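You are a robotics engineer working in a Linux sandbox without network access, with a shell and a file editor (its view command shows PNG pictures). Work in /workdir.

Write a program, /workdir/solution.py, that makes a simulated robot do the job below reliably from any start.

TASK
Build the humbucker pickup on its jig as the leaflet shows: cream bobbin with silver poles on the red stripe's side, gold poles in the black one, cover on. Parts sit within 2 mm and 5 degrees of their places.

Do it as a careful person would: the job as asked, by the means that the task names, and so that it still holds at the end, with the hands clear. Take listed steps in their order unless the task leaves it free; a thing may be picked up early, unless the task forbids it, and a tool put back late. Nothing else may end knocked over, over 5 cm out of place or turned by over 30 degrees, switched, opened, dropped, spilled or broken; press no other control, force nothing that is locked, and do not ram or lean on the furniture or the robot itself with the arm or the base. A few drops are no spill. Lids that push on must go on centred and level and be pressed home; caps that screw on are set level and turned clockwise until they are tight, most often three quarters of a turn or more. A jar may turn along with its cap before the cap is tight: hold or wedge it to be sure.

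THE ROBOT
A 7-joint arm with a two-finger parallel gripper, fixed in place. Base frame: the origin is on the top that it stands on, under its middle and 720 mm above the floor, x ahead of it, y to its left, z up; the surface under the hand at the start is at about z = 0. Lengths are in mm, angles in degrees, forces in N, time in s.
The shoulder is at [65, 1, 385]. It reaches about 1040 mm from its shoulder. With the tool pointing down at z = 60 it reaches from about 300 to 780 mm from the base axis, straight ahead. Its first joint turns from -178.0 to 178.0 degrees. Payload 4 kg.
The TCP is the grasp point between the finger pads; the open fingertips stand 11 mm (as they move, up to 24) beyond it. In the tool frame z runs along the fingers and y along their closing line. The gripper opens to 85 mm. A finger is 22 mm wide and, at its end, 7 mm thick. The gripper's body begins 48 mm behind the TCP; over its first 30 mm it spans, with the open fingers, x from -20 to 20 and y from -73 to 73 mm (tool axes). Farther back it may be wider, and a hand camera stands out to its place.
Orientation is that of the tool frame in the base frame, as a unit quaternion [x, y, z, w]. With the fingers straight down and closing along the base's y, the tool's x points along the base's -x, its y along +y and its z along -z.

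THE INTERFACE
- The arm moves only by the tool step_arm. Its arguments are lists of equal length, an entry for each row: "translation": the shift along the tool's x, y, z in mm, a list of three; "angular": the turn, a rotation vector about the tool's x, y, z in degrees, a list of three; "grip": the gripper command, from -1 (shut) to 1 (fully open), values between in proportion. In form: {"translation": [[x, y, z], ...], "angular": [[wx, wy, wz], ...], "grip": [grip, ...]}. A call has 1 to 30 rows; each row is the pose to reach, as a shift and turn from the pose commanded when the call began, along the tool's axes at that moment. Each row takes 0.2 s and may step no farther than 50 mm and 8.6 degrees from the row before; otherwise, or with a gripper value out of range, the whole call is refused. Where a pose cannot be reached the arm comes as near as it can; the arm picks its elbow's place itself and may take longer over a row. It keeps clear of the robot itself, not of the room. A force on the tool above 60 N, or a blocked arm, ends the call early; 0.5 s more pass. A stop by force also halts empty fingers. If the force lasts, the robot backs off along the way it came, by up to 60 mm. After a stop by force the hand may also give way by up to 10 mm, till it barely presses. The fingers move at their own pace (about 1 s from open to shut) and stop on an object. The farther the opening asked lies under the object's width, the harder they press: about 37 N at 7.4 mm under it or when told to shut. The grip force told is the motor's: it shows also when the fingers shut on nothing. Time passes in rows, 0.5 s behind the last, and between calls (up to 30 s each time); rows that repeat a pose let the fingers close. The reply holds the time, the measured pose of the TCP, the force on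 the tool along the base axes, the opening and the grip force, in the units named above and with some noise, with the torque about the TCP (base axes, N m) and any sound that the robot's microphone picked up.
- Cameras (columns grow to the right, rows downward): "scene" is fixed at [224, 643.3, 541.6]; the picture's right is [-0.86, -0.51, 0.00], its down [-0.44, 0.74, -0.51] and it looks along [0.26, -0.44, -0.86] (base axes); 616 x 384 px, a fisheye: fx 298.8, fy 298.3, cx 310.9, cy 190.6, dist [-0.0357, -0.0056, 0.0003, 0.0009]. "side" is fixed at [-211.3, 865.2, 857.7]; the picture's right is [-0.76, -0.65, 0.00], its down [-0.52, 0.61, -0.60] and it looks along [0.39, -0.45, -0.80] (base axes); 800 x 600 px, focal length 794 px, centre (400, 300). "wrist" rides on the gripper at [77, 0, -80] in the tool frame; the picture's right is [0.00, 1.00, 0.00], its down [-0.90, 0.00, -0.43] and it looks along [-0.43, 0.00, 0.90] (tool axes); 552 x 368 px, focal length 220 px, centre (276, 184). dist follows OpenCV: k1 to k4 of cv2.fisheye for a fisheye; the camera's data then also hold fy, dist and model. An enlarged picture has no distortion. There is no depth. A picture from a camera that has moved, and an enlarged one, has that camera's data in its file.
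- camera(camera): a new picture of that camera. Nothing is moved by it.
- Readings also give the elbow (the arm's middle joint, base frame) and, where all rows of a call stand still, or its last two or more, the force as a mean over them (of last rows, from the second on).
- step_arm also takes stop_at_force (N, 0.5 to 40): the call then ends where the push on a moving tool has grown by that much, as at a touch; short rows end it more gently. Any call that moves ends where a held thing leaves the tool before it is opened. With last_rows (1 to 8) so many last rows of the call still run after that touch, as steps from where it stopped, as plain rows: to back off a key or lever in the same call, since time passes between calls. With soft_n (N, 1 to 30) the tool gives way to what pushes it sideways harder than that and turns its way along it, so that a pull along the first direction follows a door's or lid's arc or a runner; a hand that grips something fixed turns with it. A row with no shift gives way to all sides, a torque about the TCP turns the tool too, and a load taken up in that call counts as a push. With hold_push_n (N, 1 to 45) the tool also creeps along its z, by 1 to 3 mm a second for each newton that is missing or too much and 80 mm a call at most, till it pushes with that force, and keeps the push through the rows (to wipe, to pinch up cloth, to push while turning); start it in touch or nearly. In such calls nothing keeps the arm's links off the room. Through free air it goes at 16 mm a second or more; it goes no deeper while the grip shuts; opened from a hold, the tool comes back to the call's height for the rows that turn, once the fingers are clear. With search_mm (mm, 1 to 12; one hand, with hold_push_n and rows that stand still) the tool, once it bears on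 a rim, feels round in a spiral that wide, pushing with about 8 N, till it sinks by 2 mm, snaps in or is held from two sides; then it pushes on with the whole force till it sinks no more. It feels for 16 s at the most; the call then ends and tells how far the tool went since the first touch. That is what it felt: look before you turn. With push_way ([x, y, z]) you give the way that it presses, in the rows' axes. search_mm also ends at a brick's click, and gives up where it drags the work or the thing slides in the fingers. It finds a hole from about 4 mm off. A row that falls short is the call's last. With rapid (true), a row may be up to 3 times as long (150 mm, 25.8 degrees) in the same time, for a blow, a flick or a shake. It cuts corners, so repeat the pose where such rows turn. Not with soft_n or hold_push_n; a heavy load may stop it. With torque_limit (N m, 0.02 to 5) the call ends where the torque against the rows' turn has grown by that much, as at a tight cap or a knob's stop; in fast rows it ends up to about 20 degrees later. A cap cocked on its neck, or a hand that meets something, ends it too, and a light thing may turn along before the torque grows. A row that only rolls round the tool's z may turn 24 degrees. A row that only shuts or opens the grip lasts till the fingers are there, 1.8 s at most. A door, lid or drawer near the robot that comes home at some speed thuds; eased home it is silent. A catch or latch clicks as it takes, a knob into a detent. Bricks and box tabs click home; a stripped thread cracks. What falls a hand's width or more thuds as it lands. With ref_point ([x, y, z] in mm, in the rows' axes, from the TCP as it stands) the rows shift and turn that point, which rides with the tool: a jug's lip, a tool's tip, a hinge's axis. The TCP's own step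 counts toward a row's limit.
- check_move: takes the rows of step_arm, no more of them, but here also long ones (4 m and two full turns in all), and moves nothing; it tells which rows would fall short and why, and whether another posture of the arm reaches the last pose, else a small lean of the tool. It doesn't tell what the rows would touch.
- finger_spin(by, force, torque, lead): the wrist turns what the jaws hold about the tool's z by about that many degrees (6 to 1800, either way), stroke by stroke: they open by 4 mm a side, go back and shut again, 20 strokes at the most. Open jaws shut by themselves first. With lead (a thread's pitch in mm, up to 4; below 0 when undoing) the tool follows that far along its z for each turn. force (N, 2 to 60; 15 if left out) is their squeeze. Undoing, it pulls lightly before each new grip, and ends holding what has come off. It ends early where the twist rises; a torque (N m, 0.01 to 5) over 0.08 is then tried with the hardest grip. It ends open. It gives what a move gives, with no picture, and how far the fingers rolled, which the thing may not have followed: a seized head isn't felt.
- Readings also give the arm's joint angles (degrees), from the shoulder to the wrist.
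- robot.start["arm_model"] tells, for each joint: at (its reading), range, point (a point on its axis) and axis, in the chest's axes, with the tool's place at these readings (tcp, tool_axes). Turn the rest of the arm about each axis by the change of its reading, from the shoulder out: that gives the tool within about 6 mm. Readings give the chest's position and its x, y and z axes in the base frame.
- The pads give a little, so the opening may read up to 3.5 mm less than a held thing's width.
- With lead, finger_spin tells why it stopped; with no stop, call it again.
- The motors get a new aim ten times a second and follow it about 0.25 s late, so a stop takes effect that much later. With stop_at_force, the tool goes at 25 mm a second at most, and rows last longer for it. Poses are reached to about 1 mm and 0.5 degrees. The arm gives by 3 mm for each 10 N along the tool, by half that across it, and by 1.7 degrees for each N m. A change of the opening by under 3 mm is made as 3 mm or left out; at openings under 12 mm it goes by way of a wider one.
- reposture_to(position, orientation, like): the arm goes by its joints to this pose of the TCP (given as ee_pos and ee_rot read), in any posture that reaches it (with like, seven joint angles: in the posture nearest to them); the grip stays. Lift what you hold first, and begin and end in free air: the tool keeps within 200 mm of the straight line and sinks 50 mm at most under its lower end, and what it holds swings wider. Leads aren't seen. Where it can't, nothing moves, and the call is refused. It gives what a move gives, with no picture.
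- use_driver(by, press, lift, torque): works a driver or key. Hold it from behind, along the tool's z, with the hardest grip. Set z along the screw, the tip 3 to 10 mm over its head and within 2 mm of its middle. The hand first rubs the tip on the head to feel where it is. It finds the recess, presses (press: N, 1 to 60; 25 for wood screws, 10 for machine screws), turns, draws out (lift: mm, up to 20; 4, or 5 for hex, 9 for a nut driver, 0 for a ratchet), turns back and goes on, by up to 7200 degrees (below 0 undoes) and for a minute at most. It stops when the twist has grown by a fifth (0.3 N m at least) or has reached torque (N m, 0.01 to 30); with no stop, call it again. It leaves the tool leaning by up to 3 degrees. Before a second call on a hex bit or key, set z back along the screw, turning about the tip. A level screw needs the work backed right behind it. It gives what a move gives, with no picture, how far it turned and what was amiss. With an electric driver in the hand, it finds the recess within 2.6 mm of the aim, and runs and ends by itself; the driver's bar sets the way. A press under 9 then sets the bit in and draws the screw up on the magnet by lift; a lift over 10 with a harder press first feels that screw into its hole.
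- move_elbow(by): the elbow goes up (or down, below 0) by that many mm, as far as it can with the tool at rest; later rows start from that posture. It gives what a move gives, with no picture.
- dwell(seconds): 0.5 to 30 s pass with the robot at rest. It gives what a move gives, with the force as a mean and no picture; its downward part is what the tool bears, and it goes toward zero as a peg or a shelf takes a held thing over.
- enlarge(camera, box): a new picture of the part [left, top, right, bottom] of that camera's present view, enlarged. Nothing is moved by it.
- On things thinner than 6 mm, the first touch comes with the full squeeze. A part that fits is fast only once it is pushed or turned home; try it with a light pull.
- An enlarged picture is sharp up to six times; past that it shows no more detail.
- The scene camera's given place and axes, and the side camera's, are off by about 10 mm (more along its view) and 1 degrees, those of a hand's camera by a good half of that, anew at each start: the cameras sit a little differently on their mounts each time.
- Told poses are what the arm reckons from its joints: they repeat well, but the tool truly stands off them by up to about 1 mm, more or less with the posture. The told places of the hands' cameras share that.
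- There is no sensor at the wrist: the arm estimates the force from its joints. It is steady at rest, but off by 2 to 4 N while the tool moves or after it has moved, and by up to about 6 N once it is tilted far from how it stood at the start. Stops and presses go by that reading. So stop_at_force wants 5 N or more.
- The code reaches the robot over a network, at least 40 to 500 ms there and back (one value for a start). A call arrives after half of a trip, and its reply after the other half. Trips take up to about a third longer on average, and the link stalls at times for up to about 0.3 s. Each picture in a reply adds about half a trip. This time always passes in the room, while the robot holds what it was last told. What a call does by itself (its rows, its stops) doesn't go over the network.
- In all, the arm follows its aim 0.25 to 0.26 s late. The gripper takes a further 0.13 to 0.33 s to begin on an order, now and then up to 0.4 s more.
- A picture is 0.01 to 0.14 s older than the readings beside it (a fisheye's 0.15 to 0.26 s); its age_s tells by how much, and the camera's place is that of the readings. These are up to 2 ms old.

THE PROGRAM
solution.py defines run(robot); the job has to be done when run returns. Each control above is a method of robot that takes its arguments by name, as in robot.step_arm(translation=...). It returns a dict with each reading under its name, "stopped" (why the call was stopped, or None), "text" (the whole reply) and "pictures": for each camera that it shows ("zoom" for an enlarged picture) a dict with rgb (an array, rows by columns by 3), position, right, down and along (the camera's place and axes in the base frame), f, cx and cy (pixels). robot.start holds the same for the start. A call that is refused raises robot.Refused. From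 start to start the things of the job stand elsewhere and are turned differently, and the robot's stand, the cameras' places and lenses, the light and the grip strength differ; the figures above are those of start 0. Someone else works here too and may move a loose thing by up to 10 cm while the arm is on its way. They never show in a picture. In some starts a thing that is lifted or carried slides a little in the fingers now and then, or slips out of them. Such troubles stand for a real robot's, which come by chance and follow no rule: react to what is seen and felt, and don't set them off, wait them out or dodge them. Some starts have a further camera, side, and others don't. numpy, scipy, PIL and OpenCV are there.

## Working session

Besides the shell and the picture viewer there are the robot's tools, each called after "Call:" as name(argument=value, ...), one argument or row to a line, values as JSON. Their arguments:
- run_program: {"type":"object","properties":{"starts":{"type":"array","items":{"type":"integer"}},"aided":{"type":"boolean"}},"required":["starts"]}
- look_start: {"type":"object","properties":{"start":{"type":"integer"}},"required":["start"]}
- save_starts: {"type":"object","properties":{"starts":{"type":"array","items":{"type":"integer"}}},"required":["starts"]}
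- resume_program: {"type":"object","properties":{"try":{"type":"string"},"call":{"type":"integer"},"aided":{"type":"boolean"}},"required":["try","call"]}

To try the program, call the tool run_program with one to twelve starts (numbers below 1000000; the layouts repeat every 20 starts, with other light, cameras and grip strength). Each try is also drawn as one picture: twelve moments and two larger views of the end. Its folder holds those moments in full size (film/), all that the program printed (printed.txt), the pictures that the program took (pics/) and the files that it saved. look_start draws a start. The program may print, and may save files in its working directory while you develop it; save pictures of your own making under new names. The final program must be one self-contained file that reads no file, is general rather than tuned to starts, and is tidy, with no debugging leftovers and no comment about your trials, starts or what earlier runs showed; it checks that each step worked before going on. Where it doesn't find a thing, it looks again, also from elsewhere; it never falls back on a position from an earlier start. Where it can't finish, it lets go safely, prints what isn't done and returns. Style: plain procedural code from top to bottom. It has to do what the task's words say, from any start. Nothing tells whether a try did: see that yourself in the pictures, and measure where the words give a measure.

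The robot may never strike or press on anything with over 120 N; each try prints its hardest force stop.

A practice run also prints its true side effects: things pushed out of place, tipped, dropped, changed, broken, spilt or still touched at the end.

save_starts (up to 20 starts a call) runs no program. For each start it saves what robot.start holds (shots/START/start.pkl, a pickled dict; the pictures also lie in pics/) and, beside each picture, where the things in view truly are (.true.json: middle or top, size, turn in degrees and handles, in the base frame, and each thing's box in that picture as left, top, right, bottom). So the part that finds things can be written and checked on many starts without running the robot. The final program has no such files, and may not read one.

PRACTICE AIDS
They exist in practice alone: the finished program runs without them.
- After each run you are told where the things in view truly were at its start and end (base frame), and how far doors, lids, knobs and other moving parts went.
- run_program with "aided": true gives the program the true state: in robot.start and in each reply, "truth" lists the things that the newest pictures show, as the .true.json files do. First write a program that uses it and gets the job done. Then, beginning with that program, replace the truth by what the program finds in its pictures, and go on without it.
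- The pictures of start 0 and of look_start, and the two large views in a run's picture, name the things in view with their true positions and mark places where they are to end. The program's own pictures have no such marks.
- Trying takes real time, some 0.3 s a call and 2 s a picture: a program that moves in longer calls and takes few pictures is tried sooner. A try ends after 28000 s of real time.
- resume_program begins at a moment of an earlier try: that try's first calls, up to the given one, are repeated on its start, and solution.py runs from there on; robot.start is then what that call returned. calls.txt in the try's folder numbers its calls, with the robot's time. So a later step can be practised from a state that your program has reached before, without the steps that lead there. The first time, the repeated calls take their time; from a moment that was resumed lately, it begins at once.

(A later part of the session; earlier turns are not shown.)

```bash
cd /workdir && cat src/1_*.py src/2_*.py src/3_*.py
```

```text
"""Builds the humbucker pickup on its jig: baseplate, bobbins, silver poles, gold poles, cover.

Lengths are in mm and angles in degrees. A pose is a 4 x 4 matrix in the base frame. A part's
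frame lies in the middle of its top face, with x along its length and z up out of that face.
Things are found by fitting their outlines to the edges in the hand camera's pictures.
"""
from collections import namedtuple
from functools import lru_cache
from heapq import heapify, heappop, heappush
from itertools import product
from types import SimpleNamespace

import cv2
import numpy as np
from numpy.linalg import inv, norm
from scipy.optimize import least_squares
from scipy.spatial.transform import Rotation

# ---------------------------------------------------------------- the kit

SIZE = {"plate": (89.0, 45.8, 3.1), "bobbin": (86.4, 21.0, 14.2),
        "pole": (9.5, 9.5, 19.1), "cover": (91.0, 48.3, 16.0)}
HOLES_X = (-28.8, -9.6, 9.6, 28.8)
ROW_Y, PIN_X, EAR_X = 11.15, 39.15, 51.25
BOARD_TOP, RACK_TOP, RACK_FLOOR, JIG_BASE, JIG_TOP = 9.0, 18.0, 13.0, 20.2, 29.3
RACK_AT, JIG_AT, SLATS_AT = (-175, -52), (0, -10), ((135.2, -60), (194.8, -60))
RACK_HOLES = [(RACK_AT[0] + x, RACK_AT[1] + y) for x in (-54, -18, 18, 54) for y in (-21, 21)]
LEAFLET_WIDTH, LEAFLET_HEIGHT, LEAFLET_LEAN = 420, 265, 20

# The leaflet's steps: name, shape, and the place of the top face in the jig's frame (stripe at -y).
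Step = namedtuple("Step", "name shape place")
STEPS = [Step("baseplate", "plate", (0, 0, 32.4)),
         Step("cream bobbin", "bobbin", (0, -ROW_Y, 46.6)),
         Step("black bobbin", "bobbin", (0, ROW_Y, 46.6)),
         *(Step("silver pole", "pole", (x, -ROW_Y, 51.5)) for x in HOLES_X),
         *(Step("gold pole", "pole", (x, ROW_Y, 51.5)) for x in HOLES_X),
         Step("cover", "cover", (0, 0, 48.6))]

# ---------------------------------------------------------------- the robot

SHOULDER = np.array([60.0, 0.0, 385.0])
WRIST_TO_TCP = 310.0
CAMERA_AT = np.array([77.0, 0.0, -80.0])
FULL_OPENING = 85.0


class Trouble(Exception):
    """A step did not go as planned."""


# ---------------------------------------------------------------- poses

def shift(x=0.0, y=0.0, z=0.0):
    pose = np.eye(4)
    pose[:3, 3] = x, y, z
    return pose


def turn(x=0.0, y=0.0, z=0.0):
    """The pose that turns by this rotation vector."""
    pose = np.eye(4)
    pose[:3, :3] = cv2.Rodrigues(np.radians([x, y, z], dtype=float))[0]
    return pose


def from_vector(vector):
    return shift(*vector[:3]) @ turn(*vector[3:6])


def to_vector(pose):
    return np.r_[pose[:3, 3], Rotation.from_matrix(pose[:3, :3]).as_rotvec(degrees=True)]


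def apply(pose, points):
    return np.asarray(points, float) @ pose[:3, :3].T + pose[:3, 3]


def wrap(angle):
    return (angle + 180) % 360 - 180


def yaw_of(pose):
    return np.degrees(np.arctan2(pose[1, 0], pose[0, 0]))


def tilt_of(pose):
    """The angle between the pose's z axis and the vertical, either way up."""
    return np.degrees(np.arccos(min(1.0, abs(pose[2, 2]))))


def alike(pose, other, distance, angle):
    return norm(pose[:3, 3] - other[:3, 3]) < distance and norm(to_vector(inv(pose) @ other)[3:]) < angle


def middle_of(shape, pose):
    return apply(pose, (0, 0, -SIZE[shape][2] / 2))


def pointing_down(point, yaw):
    return shift(*point) @ turn(z=yaw) @ turn(x=180)


def align(source, target):
    """The least turn that takes one unit vector to another."""
    axis = np.cross(source, target)
    angle = np.degrees(np.arctan2(norm(axis), np.dot(source, target)))
    return turn(*(axis / max(norm(axis), 1e-9) * angle))


# ---------------------------------------------------------------- outlines
# An outline has a row for each sample of an edge: its point and its direction.

def segment(start, end, count):
    start, end = np.array(start, float), np.array(end, float)
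    along = (np.arange(count) + 0.5)[:, None] / count
    return np.c_[start + along * (end - start), np.tile((end - start) / norm(end - start), (count, 1))]


def arc(x, y, z, radius, count, first=0, last=360):
    angle = np.radians(first + (np.arange(count) + 0.5) / count * (last - first))
    cos, sin = np.cos(angle), np.sin(angle)
    return np.c_[x + radius * cos, y + radius * sin, np.full(count, z), -sin, cos, np.zeros(count)]


def rectangle(x, y, z, length, width, corner, spacing):
    a, b = length / 2, width / 2
    sides = [((corner - a, -b), (a - corner, -b)), ((a, corner - b), (a, b - corner)),
             ((a - corner, b), (corner - a, b)), ((-a, b - corner), (-a, corner - b))]
    return np.vstack([segment((x + p[0], y + p[1], z), (x + q[0], y + q[1], z),
                              max(3, int(norm(np.subtract(p, q)) / spacing))) for p, q in sides])


def stadium(z, radius):
    return np.vstack([segment((-32.7 * s, -radius * s, z), (32.7 * s, -radius * s, z), 16) for s in (1, -1)]
                     + [arc(32.7 * s, 0, z, radius, 12, -90 * s, 180 - 90 * s) for s in (1, -1)])


def faces_eye(rim, eye):
    """How squarely the upright wall under each sample of an anticlockwise rim faces the eye."""
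    return (eye[0] - rim[:, 0]) * rim[:, 4] - (eye[1] - rim[:, 1]) * rim[:, 3]


def silhouette(rim, depth, eye):
    """A block's outline against its background: where a wall is in view, it is the wall's foot."""
    rim = rim.copy()
    rim[faces_eye(rim, eye) > 0, 2] -= depth
    return rim


JIG_RIM = rectangle(0, 0, JIG_BASE - 0.3, 150, 90, 4, 5)
JIG_STRIPE = rectangle(0, -37.1, JIG_BASE, 91.0, 9.5, 1, 2.5)
JIG_PLATFORM = rectangle(0, 0, JIG_TOP, 115.5, 29.3, 2, 5)
BOARD_RIM = rectangle(0, 0, BOARD_TOP, 520, 200, 4, 12)
RACK_RIM = rectangle(*RACK_AT, RACK_TOP, 140.3, 75, 5, 6)
PLATE_RIM = np.vstack(
    [segment((-40 * s, -22.9 * s, 0), (40 * s, -22.9 * s, 0), 16) for s in (1, -1)]
    + [segment((44.5 * s, a * s, 0), (44.5 * s, (a + 12) * s, 0), 5) for s in (1, -1) for a in (-19, 7)]
    + [arc(EAR_X * s, 0, 0, 5.3, 10, -90 * s, 180 - 90 * s) for s in (1, -1)]
    + [segment((x, y, 0), (x - np.sign(y) * 5, y, 0), 3)
       for x, y in ((46, -5.3), (51, 5.3), (-51, -5.3), (-46, 5.3))])
PLATE_HOLES = np.vstack([arc(EAR_X * s, 0, 0, 2.3, 12) for s in (1, -1)])
BOBBIN_FACE = np.vstack([stadium(0, 10.5)] + [arc(PIN_X * s, 0, 0, 1.75, 8) for s in (1, -1)]
                        + [arc(x, 0, 0, 4.9, 16) for x in HOLES_X])
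WINDING_FOOT = stadium(-12.6, 9.3)
COVER_RIM = rectangle(0, 0, 0, 91, 48.3, 4, 3.5)
COVER_HOLES = np.vstack([arc(x, y, 0, 5.2, 12) for x in HOLES_X for y in (-ROW_Y, ROW_Y)])
POLE_RADIUS, POLE_FACE, CHAMFER = 4.75, 4.05, 0.75
POLE_RING = arc(0, 0, 0, 1, 24)
POLE_TOP = np.vstack([arc(0, 0, 0, POLE_FACE, 32), arc(0, 0, -CHAMFER, POLE_RADIUS, 32)])


def pole_outline(eye):
    """The edges of a chamfered cylinder that can be seen from the eye."""
    length = SIZE["pole"][2]
    outward = POLE_RING[:, :3]
    edges = []
    for end, up in ((0.0, 1.0), (-length, -1.0)):
        axis = np.array([0, 0, up])
        bevel = (outward + axis) / np.sqrt(2)
        for radius, z, face in ((POLE_FACE, end, axis), (POLE_RADIUS, end - up * CHAMFER, outward)):
            points = outward * radius + [0, 0, z]
            seen = np.maximum(((eye - points) * bevel).sum(1), ((eye - points) * face).sum(1)) > 0
            edges.append(np.c_[points, POLE_RING[:, 3:]][seen])
    spread = np.degrees(np.arccos(POLE_RADIUS / max(norm(eye[:2]), POLE_RADIUS)))
    return np.vstack(edges + [pole_lines(eye, (-spread, spread), 14)])


def pole_lines(eye, angles, count):
    """Lines along a pole's side, at these angles from where it faces the eye."""
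    angles = np.arctan2(eye[1], eye[0]) + np.radians(np.repeat(angles, count))
    lines = np.zeros((len(angles), 6))
    lines[:, 0], lines[:, 1], lines[:, 5] = POLE_RADIUS * np.cos(angles), POLE_RADIUS * np.sin(angles), 1
    lines[:, 2] = np.resize(np.linspace(-1.7, 1.7 - SIZE["pole"][2], count), len(angles))
    return lines


def outline(shape, eye):
    """The edges to look for from this eye, both in the shape's own frame.

    A shape is a name, or a list of names with their poses."""
    if isinstance(shape, list):
        return np.vstack([transformed(pose, outline(piece, apply(inv(pose), eye))) for piece, pose in shape])
    if shape == "streaks":
        return pole_lines(eye, (-45, -22, 0, 22, 45), 8)
    if shape == "pole top":
        return POLE_TOP
    if shape == "pole":
        return pole_outline(eye)
    if shape == "bobbin":
        return np.vstack([BOBBIN_FACE, WINDING_FOOT[faces_eye(WINDING_FOOT, eye) > 0.18 * eye[2]]])
    if shape == "plate":
        return np.vstack([silhouette(PLATE_RIM, 2.8, eye), PLATE_HOLES])
    if shape == "cover":
        return np.vstack([silhouette(COVER_RIM, 15.7, eye), COVER_HOLES])
    if shape == "board":
        return np.vstack([BOARD_RIM, silhouette(RACK_RIM, RACK_TOP - BOARD_TOP, eye)])
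    base = np.vstack([silhouette(JIG_RIM, JIG_BASE - BOARD_TOP - 0.5, eye), JIG_STRIPE])
    return np.vstack([base, JIG_PLATFORM]) if shape == "bare jig" else base


def transformed(pose, edges):
    return np.c_[apply(pose, edges[:, :3]), edges[:, 3:] @ pose[:3, :3].T]


# ---------------------------------------------------------------- pictures

def make_view(picture, mount=np.eye(4), tool=None, opening=None):
    """A picture with its camera's pose; mount corrects the told pose, tool places the fingers."""
    told = shift(*picture["position"])
    axes = np.array([picture["right"], picture["down"], picture["along"]], float).T
    told[:3, :3] = Rotation.from_matrix(axes).as_matrix()
    rgb = np.asarray(picture["rgb"], np.float32)
    logs = np.log(cv2.GaussianBlur(rgb, (0, 0), 0.8) + 25)
    mixing = np.array([[0.33, 0.33, 0.33], [0.7, 0, -0.7], [-0.6, 1.2, -0.6]], np.float32)
    return SimpleNamespace(
        rgb=rgb, tones=logs @ mixing.T, told=told, pose=told @ mount, tool=tool, opening=opening,
        focal=np.array([picture["f"], picture.get("fy", picture["f"])]),
        centre=np.array([picture["cx"], picture["cy"]]) - 0.5,
        fisheye=picture["dist"] if picture.get("model") == "fisheye" else None)


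def to_pixels(view, points):
    """Where points given in the camera's frame lie in the picture."""
    flat = points[..., :2] / np.maximum(points[..., 2:], 1.0)
    if view.fisheye is not None:
        radius = np.maximum(norm(flat, axis=-1, keepdims=True), 1e-9)
        angle = np.arctan(radius)
        flat = flat / radius * angle * np.polyval([*view.fisheye[::-1], 1], angle ** 2)
    return view.centre + view.focal * flat


def sample(image, pixels, border=cv2.BORDER_REPLICATE):
    grid = np.clip(pixels, -1e4, 1e4).astype(np.float32).reshape(len(pixels), -1, 2)
    values = cv2.remap(image, grid, None, cv2.INTER_LINEAR, borderMode=border)
    return values.reshape(*pixels.shape[:-1], -1)


def tip_reach(opening):
    """How far the fingertips stand beyond the TCP."""
    return float(np.interp(opening, [10, 21, 46, 65, 85], [24.2, 24.0, 21.5, 17.7, 11.0]))


@lru_cache
def finger_boxes(opening):
    """The fingers and the gripper's body, as pairs of corners in the tool's frame."""
    tip, y = tip_reach(opening), opening / 2
    one = [((-11, y, tip - 38), (11, y + 7, tip)),
           ((-11, y + 7, tip - 38), (11, y + 13, tip - 13)),
           ((-14, y, tip - 62), (14, y + 30, tip - 36))]
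    other = [((low[0], -high[1], low[2]), (high[0], -low[1], high[2])) for low, high in one]
    return np.array(one + other + [((-20, -52 - y / 2, -80), (20, 52 + y / 2, -42))], float)


def in_sight(view, points):
    """Which of these points (base frame) lie in the picture and are not hidden by the hand."""
    pixels = to_pixels(view, apply(inv(view.pose), points))
    seen = ((pixels > 3) & (pixels < np.array(view.rgb.shape[1::-1]) - 4)).all(-1)
    if view.tool is not None:
        into = inv(view.tool)
        eye, boxes = apply(into, view.pose[:3, 3]), finger_boxes(view.opening)
        rays = apply(into, points)[..., None, :] - eye + 1e-9
        a, b = (boxes[:, 0] - 0.7 - eye) / rays, (boxes[:, 1] + 0.7 - eye) / rays
        seen &= (np.maximum(np.minimum(a, b).max(-1), 0) > np.minimum(np.maximum(a, b).min(-1), 1)).all(-1)
    return seen


def colour_at(view, points):
    """The median colour of those of the points that are in sight, or None."""
    points = points[in_sight(view, points)]
    if len(points) < 3:
        return None
    return np.median(sample(view.rgb, to_pixels(view, apply(inv(view.pose), points))), axis=0)


# ---------------------------------------------------------------- fitting an outline

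def visible_edges(view, shape, pose, hidden=None):
    """The shape's edges that this view can show, in the shape's frame, and their share of all."""
    eye = apply(inv(pose), view.pose[:3, 3])
    edges = outline(shape, eye)
    rays = edges[:, :3] - eye
    endwise = np.abs((rays * edges[:, 3:]).sum(1)) / norm(rays, axis=1) > 0.97
    points = apply(pose, edges[:, :3])
    keep = in_sight(view, points) & ~endwise
    if hidden is not None:
        keep &= ~hidden(view.pose[:3, 3], points)
    return edges[keep], keep.mean()


def edge_profiles(view, edges, offsets):
    """The picture's contrast across and along each edge (camera frame) at these offsets in pixels."""
    pixels = to_pixels(view, edges[:, :3])
    along = to_pixels(view, edges[:, :3] + 0.01 * edges[:, 3:]) - pixels
    along /= np.maximum(norm(along, axis=1, keepdims=True), 1e-9)
    across = along[:, ::-1] * [1, -1]
    grid = pixels[:, None] + offsets[:, None] * across[:, None]

    def tones(sideways, lengthways):
        return sample(view.tones, grid + (sideways * across + lengthways * along)[:, None])

    a, b, c, d = tones(0.8, 1), tones(0.8, -1), tones(-0.8, 1), tones(-0.8, -1)
    return pixels, across, norm(a + b - c - d, axis=2) / 2, 0.8 * norm(a + c - b - d, axis=2) / 2


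def nearest_edges(view, edges, reach):
    """For each edge sample: the likeliest picture edge within reach, its normal and a weight."""
    span = max(1.5, reach * view.focal[0] / np.median(edges[:, 2]))
    offsets = np.linspace(-span, span, 2 * int(min(np.ceil(span * 1.5), 20)) + 1)
    pixels, across, crosswise, lengthwise = edge_profiles(view, edges, offsets)
    contrast = np.maximum(crosswise - lengthwise, 0)
    before, here, after = contrast[:, :-2], contrast[:, 1:-1], contrast[:, 2:]
    merit = np.sqrt(here) * (here >= before) * (here >= after) * np.exp(-(offsets[1:-1] / span) ** 2)
    best = np.arange(len(edges)), merit.argmax(1)
    bend = np.minimum(before[best] - 2 * here[best] + after[best], -1e-6)
    fraction = np.clip((before[best] - after[best]) / (2 * bend), -0.5, 0.5)
    found = offsets[1:-1][best[1]] + fraction * (offsets[1] - offsets[0])
    weight = here[best] ** 2 / (here[best] ** 2 + 0.03 ** 2) * (merit[best] > 0)
    return pixels + found[:, None] * across, across, weight


def support(shape, pose, views, hidden=None):
    """How well the pictures bear out the outline, in all its directions: 0 for chance, 1 at best."""
    scores = []
    for view in views:
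        edges, share = visible_edges(view, shape, pose, hidden)
        if share < 0.35:
            continue
        edges = transformed(inv(view.pose) @ pose, edges)
        slack = max(0.7, 0.25 * view.focal[0] / np.median(edges[:, 2]))
        _, across, *contrasts = edge_profiles(view, edges, np.array([-slack, 0, slack]))
        crosswise, lengthwise = np.square(contrasts).mean(2)
        agreement = (crosswise - lengthwise) / (crosswise + lengthwise + 0.04 ** 2)
        alike = np.abs(across @ across.T) > 0.8
        scores.append((agreement.mean() + (alike @ agreement / np.maximum(alike.sum(1), 1)).min()) / 2)
    return float(np.mean(scores)) if scores else 0.0


def fit(shape, guess, views, spread, reaches, frame=None, hidden=None):
    """The pose near this guess that lays the shape's outline on the pictures' edges, and its support.

    spread holds the expected shifts along and turns about the axes of frame (the guess's own);
    reaches tells, round by round, how far from the outline an edge is looked for."""
    frame = guess if frame is None else frame
    local = inv(frame) @ guess
    steps = np.diag(spread)[np.array(spread) > 0]
    change = np.zeros(len(steps))
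    for reach in reaches:
        poses = np.array([frame @ from_vector(nudged @ steps) @ local
                          for nudged in [change, *(change + 0.01 * np.eye(len(steps)))]])
        errors, slopes, weights = [], [], []
        for view in views:
            edges, _ = visible_edges(view, shape, poses[0], hidden)
            if len(edges) < 8:
                continue
            seen_at = inv(view.pose) @ poses
            targets, across, weight = nearest_edges(view, transformed(seen_at[0], edges), reach)
            points = edges[:, :3] @ seen_at[:, :3, :3].transpose(0, 2, 1) + seen_at[:, None, :3, 3]
            misses = ((to_pixels(view, points) - targets) * across).sum(2) * points[0, :, 2] / view.focal[0]
            errors.append(misses[0])
            slopes.append((misses[1:] - misses[0]).T / 0.01)
            weights.append(weight)
        if not errors:
            break
        errors, slopes, weights = np.concatenate(errors), np.vstack(slopes), np.concatenate(weights)
        step = np.zeros(len(steps))
        for width in (reach, 0.7 * reach, 0.5 * reach, 0.5 * reach):
            trust = weights / (1 + ((errors + slopes @ step) / width) ** 2) ** 2 / (0.3 + 0.5 * reach) ** 2
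            step = -np.linalg.solve(slopes.T @ (trust[:, None] * slopes) + np.eye(len(steps)),
                                    slopes.T @ (trust * errors) + change)
        change = change + step
    pose = frame @ from_vector(change @ steps) @ local
    return pose, support(shape, pose, views, hidden)


def best_fit(shape, guesses, views, spread, reaches, frame=None, hidden=None):
    """The fit from the first guess, unless another guess leads to a clearly better one."""
    best = fit(shape, guesses[0], views, spread, reaches, frame, hidden)
    to_beat = best[1] + 0.12
    for guess in guesses[1:]:
        if to_beat > 0.8:
            break
        other = fit(shape, guess, views, spread, reaches, frame, hidden)
        if other[1] > to_beat:
            best, to_beat = other, other[1]
    return best


# ---------------------------------------------------------------- searching a plane

def plan_grid(frame, half_size, step, z):
    """A level grid of points (base frame) round the origin of frame."""
    x, y = (np.arange(-int(half / step), int(half / step) + 1) * step for half in half_size)
    grid = apply(frame, np.stack([*np.meshgrid(x, y), np.zeros((len(y), len(x)))], axis=-1))
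    grid[..., 2] = z
    return grid


def plan_view(view, image, grid):
    """The image as it would look from above if all of it lay at the grid's height."""
    local = apply(inv(view.pose), grid)
    ratio = norm(grid[0, 1] - grid[0, 0]) * view.focal[0] / max(np.median(local[..., 2]), 50)
    if ratio > 1.3:
        image = cv2.GaussianBlur(image, (0, 0), 0.4 * ratio)
    seen = cv2.resize(in_sight(view, grid[::4, ::4]).astype(np.float32), grid.shape[1::-1]) > 0.99
    return sample(image, to_pixels(view, local)), seen


def edge_field(view, grid):
    """Edge strength times the doubled direction of the gradient, as complex numbers on the grid."""
    tones, seen = plan_view(view, view.tones, grid)
    slope = (cv2.Sobel(tones, cv2.CV_32F, 1, 0) + 1j * cv2.Sobel(tones, cv2.CV_32F, 0, 1)) / 4
    field = (slope ** 2).sum(2)
    return field / (np.abs(field) + 0.06 ** 2) * seen, seen


def softened(field, sigma):
    return cv2.GaussianBlur(field.real, (0, 0), sigma) + 1j * cv2.GaussianBlur(field.imag, (0, 0), sigma)


def match(field, edges, step, yaws):
    """For each grid point, the best agreement of the outline with the field, and the yaw for it."""
    radius = int(norm(edges[:, :2], axis=1).max() / step) + 2
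    size = [cv2.getOptimalDFTSize(n + radius) for n in np.maximum(field.shape, radius + 2)]
    spectrum = np.fft.fft2(field.astype(np.complex64), size)
    best, best_yaw = np.full(field.shape, -1.0), np.zeros(field.shape)
    for yaw in yaws:
        turned = transformed(turn(z=yaw), edges)
        cells = np.round(-turned[:, :2] / step).astype(int)
        kernel = np.zeros(size, np.complex64)
        np.add.at(kernel, (cells[:, 1], cells[:, 0]), -(turned[:, 3] - 1j * turned[:, 4]) ** 2 / len(edges))
        score = np.fft.ifft2(spectrum * np.fft.fft2(kernel)).real[:field.shape[0], :field.shape[1]]
        best_yaw[score > best] = yaw
        best = np.maximum(best, score)
    return best, best_yaw


def peaks(score, spacing, least, most):
    """The highest grid points, at least spacing cells apart."""
    score, found = score.astype(np.float32), []
    while len(found) < most and score.max() > least:
        row, column = np.unravel_index(score.argmax(), score.shape)
        found.append((row, column))
        cv2.circle(score, (int(column), int(row)), int(spacing), -1, -1)
    return found
```

```bash
cd /workdir && cat src/4_*.py src/5_*.py src/6_*.py
```

```text
# ---------------------------------------------------------------- what stands in the hand's way

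def block(top, size, rounding=0.0):
    """An obstacle: the pose of its top face, its size, and the radius of its upright edges."""
    middle, half = top @ shift(z=-size[2] / 2), np.array(size) / 2
    return SimpleNamespace(into=inv(middle), half=half, rounding=rounding,
                           top=middle[2, 3] + np.abs(middle[2, :3]) @ half)


def part_blocks(shape, pose):
    blocks = [block(pose, SIZE[shape], {"pole": POLE_RADIUS, "bobbin": 10.5}.get(shape, 2.0))]
    if shape == "plate":
        blocks.append(block(pose, (113, 10.6, 3.1), 5))
        blocks += [block(pose @ shift(x, y, 10), (3, 3, 10), 1.5)
                   for x in (-PIN_X, PIN_X) for y in (-ROW_Y, ROW_Y)]
    return blocks


def fixtures(cell):
    """The table, the board with its rack and slats, the jig and the leaflet."""
    blocks = [block(np.eye(4), (4000, 4000, 100))]
    if cell.board is not None:
        blocks += [block(cell.board @ shift(z=BOARD_TOP), (520, 200, BOARD_TOP)),
                   block(cell.board @ shift(*RACK_AT, RACK_TOP), (140.3, 75, 9)),
                   block(cell.jig @ shift(z=JIG_BASE), (150, 90, JIG_BASE - BOARD_TOP)),
                   block(cell.jig @ shift(z=JIG_TOP), (115.5, 29.3, JIG_TOP - JIG_BASE))]
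        blocks += [block(cell.board @ shift(*slat, RACK_TOP), (7.4, 28.8, 9)) for slat in SLATS_AT]
        blocks += [block(cell.jig @ shift(x, 0, 38), (4, 4, 9), 2) for x in (-EAR_X, EAR_X)]
    if cell.leaflet is not None:
        slant = LEAFLET_HEIGHT / np.cos(np.radians(LEAFLET_LEAN))
        face = cell.leaflet @ turn(x=90 - LEAFLET_LEAN) @ shift(0, slant / 2, 4)
        blocks.append(block(face, (LEAFLET_WIDTH + 16, slant + 10, 90)))
    return blocks


def obstacles(cell, without=None):
    parts = [part for part in cell.loose + cell.built if part is not without]
    return fixtures(cell) + [b for part in parts for b in part_blocks(part.shape, part.pose)]


def distances(blocks, points):
    """How far each point is from the nearest block; negative inside one."""
    nearest = np.full(points.shape[:-1], np.inf)
    for b in blocks:
        over = np.abs(apply(b.into, points)) - b.half
        x, y = over[..., 0] + b.rounding, over[..., 1] + b.rounding
        side = np.hypot(np.maximum(x, 0), np.maximum(y, 0)) + np.minimum(np.maximum(x, y), 0) - b.rounding
        gap = np.hypot(np.maximum(side, 0), np.maximum(over[..., 2], 0))
        nearest = np.minimum(nearest, gap + np.minimum(np.maximum(side, over[..., 2]), 0))
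    return nearest


def box_points(low, high, spacing):
    axes = [np.linspace(a, b, int(np.ceil((b - a) / spacing)) + 1) for a, b in zip(low, high)]
    points = np.stack(np.meshgrid(*axes), axis=-1).reshape(-1, 3)
    return points[(np.isclose(points, low) | np.isclose(points, high)).any(1)]


@lru_cache
def hand_balls(opening, spacing=4.0):
    """The hand as balls in the tool's frame: rows of centre and radius."""
    groups = []
    for index, (low, high) in enumerate(finger_boxes(opening)):
        pad = index in (0, 3)
        groups.append((box_points(low, high, spacing if pad else 2.5 * spacing), 0 if pad else 2))
    camera = apply(shift(*CAMERA_AT) @ turn(y=-25.5), box_points((-13, -13, -26), (13, 13, 0), 13))
    groups += [(camera, 8), (box_points((40, -46, -170), (78, 46, -118), 24), 10),
               (box_points((-58, -18, -145), (-40, 18, -105), 24), 10),
               (np.array([(0, 0, z) for z in range(-330, -100, 20)]), 56)]
    return np.vstack([np.c_[points, np.full(len(points), radius)] for points, radius in groups])


def load_balls(shape, in_hand, spacing=10.0):
    length, width, height = SIZE[shape]
    length = 113 if shape == "plate" else length
    points = box_points((-length / 2, -width / 2, -height), (length / 2, width / 2, 0), spacing)
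    return np.c_[apply(in_hand, points), np.zeros(len(points))]


def clearance(blocks, balls, poses):
    """The least gap between the balls and the blocks over these tool poses, up to 30 mm."""
    poses = np.asarray(poses).reshape(-1, 4, 4)
    points = (balls[:, :3] @ poses[:, :3, :3].transpose(0, 2, 1) + poses[:, None, :3, 3]).reshape(-1, 3)
    radii = np.tile(balls[:, 3], len(poses))
    soles, least = points[:, 2] - radii, 30.0
    for b in blocks:
        near = soles < b.top + least
        if near.any():
            least = min(least, (distances([b], points[near]) - radii[near]).min())
    return float(least)


def hidden_by(parts):
    """A test for the points that these parts hide from an eye."""
    blocks = [b for part in parts for b in part_blocks(part.shape, part.pose)[:2]]

    def hidden(eye, points):
        rays = (eye - points) / norm(eye - points, axis=1, keepdims=True)
        return distances(blocks, points[:, None] + np.arange(2, 80, 2.5)[:, None] * rays[:, None]).min(1) < 0.5

    return hidden


def floor_height(cell, points):
    """The height of the fixed surface under each of these points."""
    on_board, on_jig = apply(inv(cell.board), points)[..., :2], apply(inv(cell.jig), points)[..., :2]
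    height = np.zeros(points.shape[:-1])
    for place, half, top in ((on_board, (260, 100), BOARD_TOP), (on_board - RACK_AT, (70, 37.5), RACK_TOP),
                             *((on_board - slat, (3.7, 14.4), RACK_TOP) for slat in SLATS_AT),
                             (on_jig, (75, 45), JIG_BASE), (on_jig, (57.7, 14.6), JIG_TOP)):
        height[(np.abs(place) < half).all(-1)] = top
    for hole in RACK_HOLES:
        height[norm(on_board - hole, axis=-1) < 3] = RACK_FLOOR
    return height


def covered_height(cell, points):
    """The height of the top of the baseplate, bobbin or cover over each point; 0 where there is none."""
    height = np.zeros(points.shape[:-1])
    for part in cell.loose + cell.built:
        if part.shape != "pole":
            plan = shift(*middle_of(part.shape, part.pose)) @ turn(z=yaw_of(part.pose))
            inside = (np.abs(apply(inv(plan), points)[..., :2]) < np.array(SIZE[part.shape][:2]) / 2).all(-1)
            height[inside] = np.maximum(height[inside], round(part.pose[2, 3]))
    return height


def behind_leaflet(cell, points):
    local = apply(inv(cell.leaflet), points)
    return (local[..., 1] > -3) & (np.abs(local[..., 0]) < LEAFLET_WIDTH / 2 + 10)


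# ---------------------------------------------------------------- moving

def note(cell, reply):
    """Keeps the readings of a reply."""
    cell.tool = shift(*reply["ee_pos"])
    cell.tool[:3, :3] = Rotation.from_quat(reply["ee_rot"]).as_matrix()
    cell.reading = reply
    return reply


def as_rows(cell, poses):
    rows = np.array([to_vector(inv(cell.aim) @ pose) for pose in poses])
    for before, row in zip(rows, rows[1:]):
        if norm(row[3:] - before[3:]) > 180:
            row[3:] *= 1 - 360 / max(norm(row[3:]), 1e-6)
    return dict(translation=rows[:, :3].tolist(), angular=rows[:, 3:].tolist(),
                grip=[2 * cell.opening / FULL_OPENING - 1] * len(rows))


def send(cell, poses, **options):
    """Runs the poses as rows and tells why they were stopped, if they were.

    Rows count from the commanded pose, which is not told: it is carried along and averaged with
    the readings, which scatter round it."""
    for first in range(0, len(poses), 20):
        chunk = poses[first:first + 20]
        reply = note(cell, cell.robot.step_arm(**as_rows(cell, chunk), **options))
        miss = to_vector(inv(chunk[-1]) @ cell.tool)
        if reply["stopped"] or "hold_push_n" in options:
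            cell.aim, cell.readings = cell.tool, 1
            return reply["stopped"]
        cell.readings += 1
        unloaded = norm(reply["force"]) < 7 and norm(miss[:3]) < 2
        cell.aim = chunk[-1] @ from_vector(miss * max(0.15, 1 / cell.readings) * unloaded)
    return None


def line_to(start, goal, step, swing=6.0):
    change = to_vector(inv(start) @ goal)
    count = int(np.ceil(max(norm(change[:3]) / step, norm(change[3:]) / swing, 1e-6)))
    return [start @ from_vector(change * (k + 1) / count) for k in range(count)]


def glide(cell, goal, step=12.0, **options):
    """Goes straight to a pose near by."""
    return send(cell, line_to(cell.aim, goal, step) + [goal], **options)


def set_opening(cell, opening):
    cell.opening = float(np.clip(opening, 0, FULL_OPENING))
    if abs(cell.reading["grip_width"] - cell.opening) > 1:
        send(cell, [cell.aim] * 4)


def rise(cell, height):
    """Backs straight up until the TCP is at least this high."""
    if cell.aim[2, 3] < height:
        glide(cell, shift(z=height - cell.aim[2, 3]) @ cell.aim, 25)


def to_polar(pose):
    """Radius, bearing and height of the TCP, the tool's lean, and its yaw from straight outward."""
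    x, y, z = pose[:3, 3] - [*SHOULDER[:2], 0]
    bearing = np.degrees(np.arctan2(y, x))
    local = turn(z=-bearing) @ pose
    lean = align(np.array([0.0, 0.0, -1.0]), local[:3, 2])
    return np.r_[np.hypot(x, y), bearing, z, to_vector(lean)[3:5], yaw_of(inv(lean) @ local)]


def from_polar(polar):
    radius, bearing, z, lean_x, lean_y, yaw = polar
    return (shift(*SHOULDER[:2]) @ turn(z=bearing) @ shift(radius, 0, z) @ turn(lean_x, lean_y)
            @ pointing_down((0, 0, 0), yaw))


def strain(pose, slack=0.0):
    """How awkward the pose is for the arm: 0 when easy, infinite when out of reach."""
    stretch = norm(apply(pose, (0, 0, -WRIST_TO_TCP)) - SHOULDER)
    _, _, _, lean_x, lean_y, yaw = to_polar(pose)
    if not 262 - slack < stretch < 716 + slack or abs(yaw) > 155 + slack:
        return np.inf
    return (max(0, 290 - stretch, stretch - 690) / 30 + max(0, abs(yaw) + abs(lean_x) / 2 - 90) / 30
            + max(0, -lean_y - 30) * max(0, stretch - 600) / 3000)


def sweep(start, goal, step):
    """The poses on a way round the shoulder, on which the wrist never passes its stop."""
    a, b = to_polar(start), to_polar(goal)
    change = b - a
    length = norm([change[0], np.radians(change[1]) * max(a[0], b[0]), change[2]])
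    swing = norm(change[3:5]) + abs(change[5]) + abs(change[1])
    count = int(np.ceil(max(length / step, swing / 7.5, 1e-6)))
    return [from_polar(a + change * (k + 1) / count) for k in range(count)]


def route(cell, goal):
    """The lowest free way to the goal, as rows; None if there is none."""
    start, blocks = cell.aim, obstacles(cell)
    balls = hand_balls(round(cell.reading["grip_width"]), 8)
    if cell.held:
        balls = np.vstack([balls, load_balls(cell.held.shape, cell.held.in_hand)])
    needed = min(9.0, clearance(blocks, balls, [start, goal]) - 0.7)
    step = 22 if cell.held else 40
    front = np.zeros(3) if cell.board is None else -cell.board[:3, 1]
    lowest = min(start[2, 3], goal[2, 3])
    for rise, pull in product((None, 0, 15, 30, 50, 80, 130, 220), (0, 60, 130)):
        if rise is None and (pull or cell.held or lowest < 100):
            continue
        stops = [start, goal]
        if rise is not None:
            level = max(start[2, 3], goal[2, 3], lowest + rise)
            raised = [shift(z=level - end[2, 3]) @ end for end in stops]
            stops = [start, raised[0], *[shift(*front * pull) @ end for end in raised], raised[1], goal]
        legs = [(a, b) for a, b in zip(stops, stops[1:]) if not np.allclose(a, b, atol=1e-3)]
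        checked = [goal] + [pose for a, b in legs for pose in sweep(a, b, 12)]
        if all(strain(pose, 12) < np.inf or norm(pose - start) < 60 for pose in checked) \
                and clearance(blocks, balls, checked) > needed:
            return [pose for a, b in legs for pose in sweep(a, b, step) + [b]] or [goal]
    return None


def arm_can(cell, poses):
    """Asks the robot whether it gets through these poses."""
    stride = int(np.ceil(len(poses) / 28))
    return "fall short" not in cell.robot.check_move(**as_rows(cell, poses[::-stride][::-1]))["text"]


def raise_elbow(cell):
    """Brings an elbow that has swung aside back over the arm, where it leaves the wrist most room."""
    arm = apply(cell.tool, (0, 0, -WRIST_TO_TCP)) - SHOULDER
    elbow = np.array(cell.reading["elbow"]) - SHOULDER
    side = np.cross(arm, (0, 0, 1))
    if abs(elbow @ side) > 0.5 * norm(np.cross(arm, elbow)) * norm(side) / norm(arm):
        note(cell, cell.robot.move_elbow(by=150))
        cell.aim, cell.readings = cell.tool, 1


def travel(cell, plans):
    """Goes to the stop of the first plan that the arm can follow to its goal, and returns that plan."""
    raise_elbow(cell)
    barred = []
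    for plan in plans:
        if any(alike(plan.goal, goal, 25, 7) for goal in barred):
            continue
        rows = route(cell, plan.stop)
        if rows is not None and arm_can(cell, rows + [plan.goal]):
            stopped = send(cell, rows + [plan.stop])
            if stopped:
                raise Trouble(f"a move was stopped: {stopped}")
            return plan
        barred.append(plan.goal)
        if len(barred) == 30:
            break
    raise Trouble("no free way was found")


def cheapest(plans, surcharge):
    """The plans in the order of their cost plus a surcharge, which is worked out only where needed."""
    queue = [(plan.cost, index, False) for index, plan in enumerate(plans)]
    heapify(queue)
    while queue and queue[0][0] < np.inf:
        cost, index, complete = heappop(queue)
        if complete:
            yield plans[index]
        else:
            heappush(queue, (cost + surcharge(plans[index]), index, True))


# ---------------------------------------------------------------- looking

def hand_camera(cell, tool):
    """A stand-in for the view that the hand's camera has at this tool pose."""
    return SimpleNamespace(**{**vars(cell.lens), "pose": tool @ TOLD_MOUNT @ cell.mount,
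                              "tool": tool, "opening": cell.reading["grip_width"]})


TOLD_MOUNT = shift(*CAMERA_AT) @ turn(y=-25.47) @ turn(z=90)


def snap(cell, corners):
    """A picture from the hand's camera, enlarged so that these points fill it."""
    camera = hand_camera(cell, cell.tool)
    size = np.array(camera.rgb.shape[1::-1], float)
    pixels = np.clip(to_pixels(camera, apply(inv(camera.pose), corners)) + 0.5, 0, size)
    half = size / 2 * np.clip((np.ptp(pixels, axis=0) / size).max(), 1 / 6, 1)
    middle = np.clip((pixels.min(0) + pixels.max(0)) / 2, half, size - half)
    box = np.r_[middle - half, middle + half].round(1).tolist()
    view = make_view(cell.robot.enlarge(camera="wrist", box=box)["pictures"]["zoom"], cell.mount,
                     opening=cell.reading["grip_width"])
    view.tool = view.told @ inv(TOLD_MOUNT)
    return view


def corners_of(frame, half_size):
    return apply(frame, [(x * half_size[0], y * half_size[1], 0) for x in (-1, 1) for y in (-1, 1)])


def viewpoints(cell, corners, offset, yaws):
    """Plans for tool poses, easiest first, that show the corners from about this offset to their middle."""
    middle = corners.mean(0)
    outward = np.r_[middle[:2] - SHOULDER[:2], 0]
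    outward /= norm(outward)
    plans = []
    for (rank, yaw), lean, move, farther in product(enumerate(yaws), (0, -12, 12, -24, 24),
                                                    (0, -0.2, 0.2, -0.4, 0.4), (1, 1.3, 1.7)):
        facing = turn(*np.cross(outward, (0, 0, 1)) * lean) @ pointing_down((0, 0, 0), yaw)
        back = turn(z=yaw)[:3, 0] * 0.18 * offset[2]
        tool = shift(*middle + (offset + back + outward * move * offset[2]) * farther) @ facing @ shift(*-CAMERA_AT)
        cost = strain(tool) + rank * 0.3 + abs(lean) / 15 + abs(move) * 4 + (farther - 1) * 4
        plans.append(SimpleNamespace(cost=cost, stop=tool, goal=tool))
    blocks, balls = obstacles(cell), hand_balls(cell.opening, 8)

    def surcharge(plan):
        usable = in_sight(hand_camera(cell, plan.stop), corners).all() and clearance(blocks, balls, plan.stop) > 12
        return 0 if usable else np.inf

    return cheapest(plans, surcharge)


def look(cell, frame, half_size, offset, yaws):
    corners = corners_of(frame, half_size)
    travel(cell, viewpoints(cell, corners, np.array(offset, float), yaws))
    return snap(cell, corners)


def look_twice(cell, frame, half_size, height, slant=0.35):
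    """Two views of a level patch, from over either end of it."""
    yaw = yaw_of(frame)
    yaws = sorted((yaw - 90, yaw + 90), key=lambda option: abs(wrap(option - yaw_of(cell.aim))))
    sides = sorted((-slant, slant), key=lambda side: norm(apply(frame, (side * height, 0, 0)) - cell.aim[:3, 3]))
    return [look(cell, frame, half_size, frame[:3, 0] * side * height + (0, 0, height), yaws + [yaw, yaw + 180])
            for side in sides]


# ---------------------------------------------------------------- the jig, the board, the leaflet

STRIPE_POINTS = segment((-35, -37.1, JIG_BASE), (35, -37.1, JIG_BASE), 9)[:, :3]


def redness(view, jig):
    colour = colour_at(view, apply(jig, STRIPE_POINTS))
    return 0.0 if colour is None else (colour[0] - 2 * colour[1] + colour[2]) / (colour.sum() + 20)


def jig_candidates(view, frame, half_size, step):
    """Scores and poses of jig-like rectangles with a red stripe, the best first."""
    grid = plan_grid(frame, half_size, step, JIG_BASE)
    field = softened(edge_field(view, grid)[0], 0.8)
    score, yaws = match(field, np.vstack([JIG_RIM, JIG_STRIPE[::2], JIG_PLATFORM]), step, range(0, 360, 4))
    found = []
    for index in peaks(score, 8 / step, 0.15, 15):
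        jig = shift(*grid[index][:2]) @ turn(z=yaw_of(frame) + yaws[index])
        red = max(redness(view, jig @ shift(y=y)) for y in (-4, 0, 4))
        if red > 0.15:
            found.append((score[index] + min(red, 0.35), jig))
    return sorted(found, key=lambda candidate: -candidate[0])


def jig_guesses(cell):
    """Where the jig may be: from the first pictures, then from the hand's camera all round."""
    found = [candidate for picture in cell.robot.start["pictures"].values()
             for candidate in jig_candidates(make_view(picture), shift(250), (550, 750), 2.5)[:2]]
    for _, jig in sorted(found, key=lambda candidate: -candidate[0])[:3]:
        yield jig
    bearing = to_polar(cell.aim)[1]
    for target in sorted(range(-120, 121, 40), key=lambda option: abs(option - bearing)):
        try:
            stop = from_polar((420, target, 340, 0, 0, 0))
            travel(cell, [SimpleNamespace(stop=stop, goal=stop)])
        except Trouble:
            continue
        frame = shift(*cell.aim[:2, 3]) @ turn(z=target)
        view = snap(cell, corners_of(frame, (250, 400)))
        for _, jig in jig_candidates(view, frame, (330, 450), 2.0)[:1]:
            yield jig


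def find_leaflet(view, board):
    """The pose of the middle of the leaflet's front foot: the edge where wood turns to paper."""
    paper = np.log(view.rgb[..., 2] + 25)
    best = 0.0, board @ shift(0, 140)
    for yaw in np.arange(-20, 20.1, 0.5):
        frame = board @ shift(0, 180) @ turn(z=yaw)
        grid = plan_grid(frame, (400, 70), 2.0, 0.0)
        plan, seen = plan_view(view, paper, grid)
        step = np.clip(plan[3:, :, 0] - plan[:-3, :, 0], 0, 0.4) * seen[3:] * seen[:-3]
        score = cv2.blur(step, (LEAFLET_WIDTH // 2, 2), borderType=cv2.BORDER_CONSTANT)
        row, column = np.unravel_index(score.argmax(), score.shape)
        if score[row, column] > max(best[0], 0.15):
            best = score[row, column], shift(*grid[row + 1, column]) @ turn(z=yaw_of(frame))
    return best[1]


def jig_in_view(view, guess):
    """The jig's pose in the frame of a camera whose own place is known only roughly."""
    results = []
    for _, jig in jig_candidates(view, guess, (115, 90), 1.2)[:2]:
        ray = apply(jig, (0, 0, JIG_BASE)) - view.pose[:3, 3]
        results += [fit("bare jig", shift(*ray / norm(ray) * depth) @ jig, [view], (6, 6, 10, 1.5, 1.5, 3),
                        (7, 5, 3, 2, 1.5, 1)) for depth in (0, -10, 10)]
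    jig, quality = max(results, key=lambda result: result[1], default=(guess, 0))
    if quality < 0.5:
        raise Trouble("the jig is not clear in a picture")
    return inv(view.pose) @ jig


def calibrate(cell, views):
    """Finds the camera's true seat on the hand, and the jig, from views all round the jig."""
    corners = corners_of(shift(z=JIG_BASE), (75, 45))
    rays = [apply(jig_in_view(view, cell.jig), corners) for view in views]

    def poses(change):
        return cell.mount @ from_vector(change), cell.jig @ shift(*change[6:8]) @ turn(z=change[8])

    def misses(change):
        mount, jig = poses(change)
        seen = [apply(inv(view.told @ mount) @ jig, corners) for view in views]
        off = [(a / a[:, 2:] - b / b[:, 2:])[:, :2] * b[:, 2:] for a, b in zip(seen, rays)]
        return np.r_[np.ravel(off), change[:6] / (6, 6, 8, 0.6, 0.6, 0.6)]

    result = least_squares(misses, np.zeros(9))
    if np.abs(result.fun[:-6]).max() > 3.5:
        raise Trouble("the views of the jig do not agree")
    cell.mount, cell.jig = poses(result.x)
    for view in views:
        view.pose = view.told @ cell.mount


def find_station(cell):
    """Finds the jig, the board and the leaflet, and calibrates the hand's camera on the jig."""
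    set_opening(cell, FULL_OPENING)
    rise(cell, 320)
    for guess in jig_guesses(cell):
        try:
            yaw = yaw_of(guess)
            overview = look(cell, guess @ shift(0, 45), (300, 165), guess[:3, 1] * 10 + (0, 0, 400),
                            (yaw - 90, yaw + 90))
            seen = jig_candidates(overview, guess, (150, 120), 1.5)
            if not seen or seen[0][0] < 0.6:
                continue
            cell.jig = seen[0][1]
            cell.board = cell.jig @ shift(*np.negative(JIG_AT))
            cell.leaflet = find_leaflet(overview, cell.board)
            bearing = to_polar(cell.jig)[1]
            side = np.sign(to_polar(cell.aim)[5])
            views = [look(cell, cell.jig @ shift(z=JIG_BASE), (90, 60), (0, 0, 185),
                          [bearing + side * (yaw + more) for more in (0, -20, 20)]) for yaw in (120, 40, -40, -120)]
            views += look_twice(cell, cell.jig @ shift(z=JIG_BASE), (90, 60), 240, 0.7)
            calibrate(cell, views + [overview])
            cell.board = fit("board", cell.jig @ shift(*np.negative(JIG_AT)), [overview],
                             (10, 10, 0, 0, 0, 3), (8, 5, 3, 2, 1.5))[0]
            cell.leaflet = find_leaflet(overview, cell.board)
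            return
        except Trouble:
            cell.jig = cell.board = cell.leaflet = None
            rise(cell, 320)
    raise Trouble("the jig was not found")


def new_cell(robot):
    """All that is known of the workplace."""
    cell = SimpleNamespace(robot=robot, opening=FULL_OPENING, readings=1, mount=np.eye(4),
                           lens=make_view(robot.start["pictures"]["wrist"]),
                           jig=None, board=None, leaflet=None, loose=[], built=[], held=None,
                           surveys=0, mishaps=[], doubt=None)
    note(cell, robot.start)
    cell.aim = cell.tool
    return cell
```

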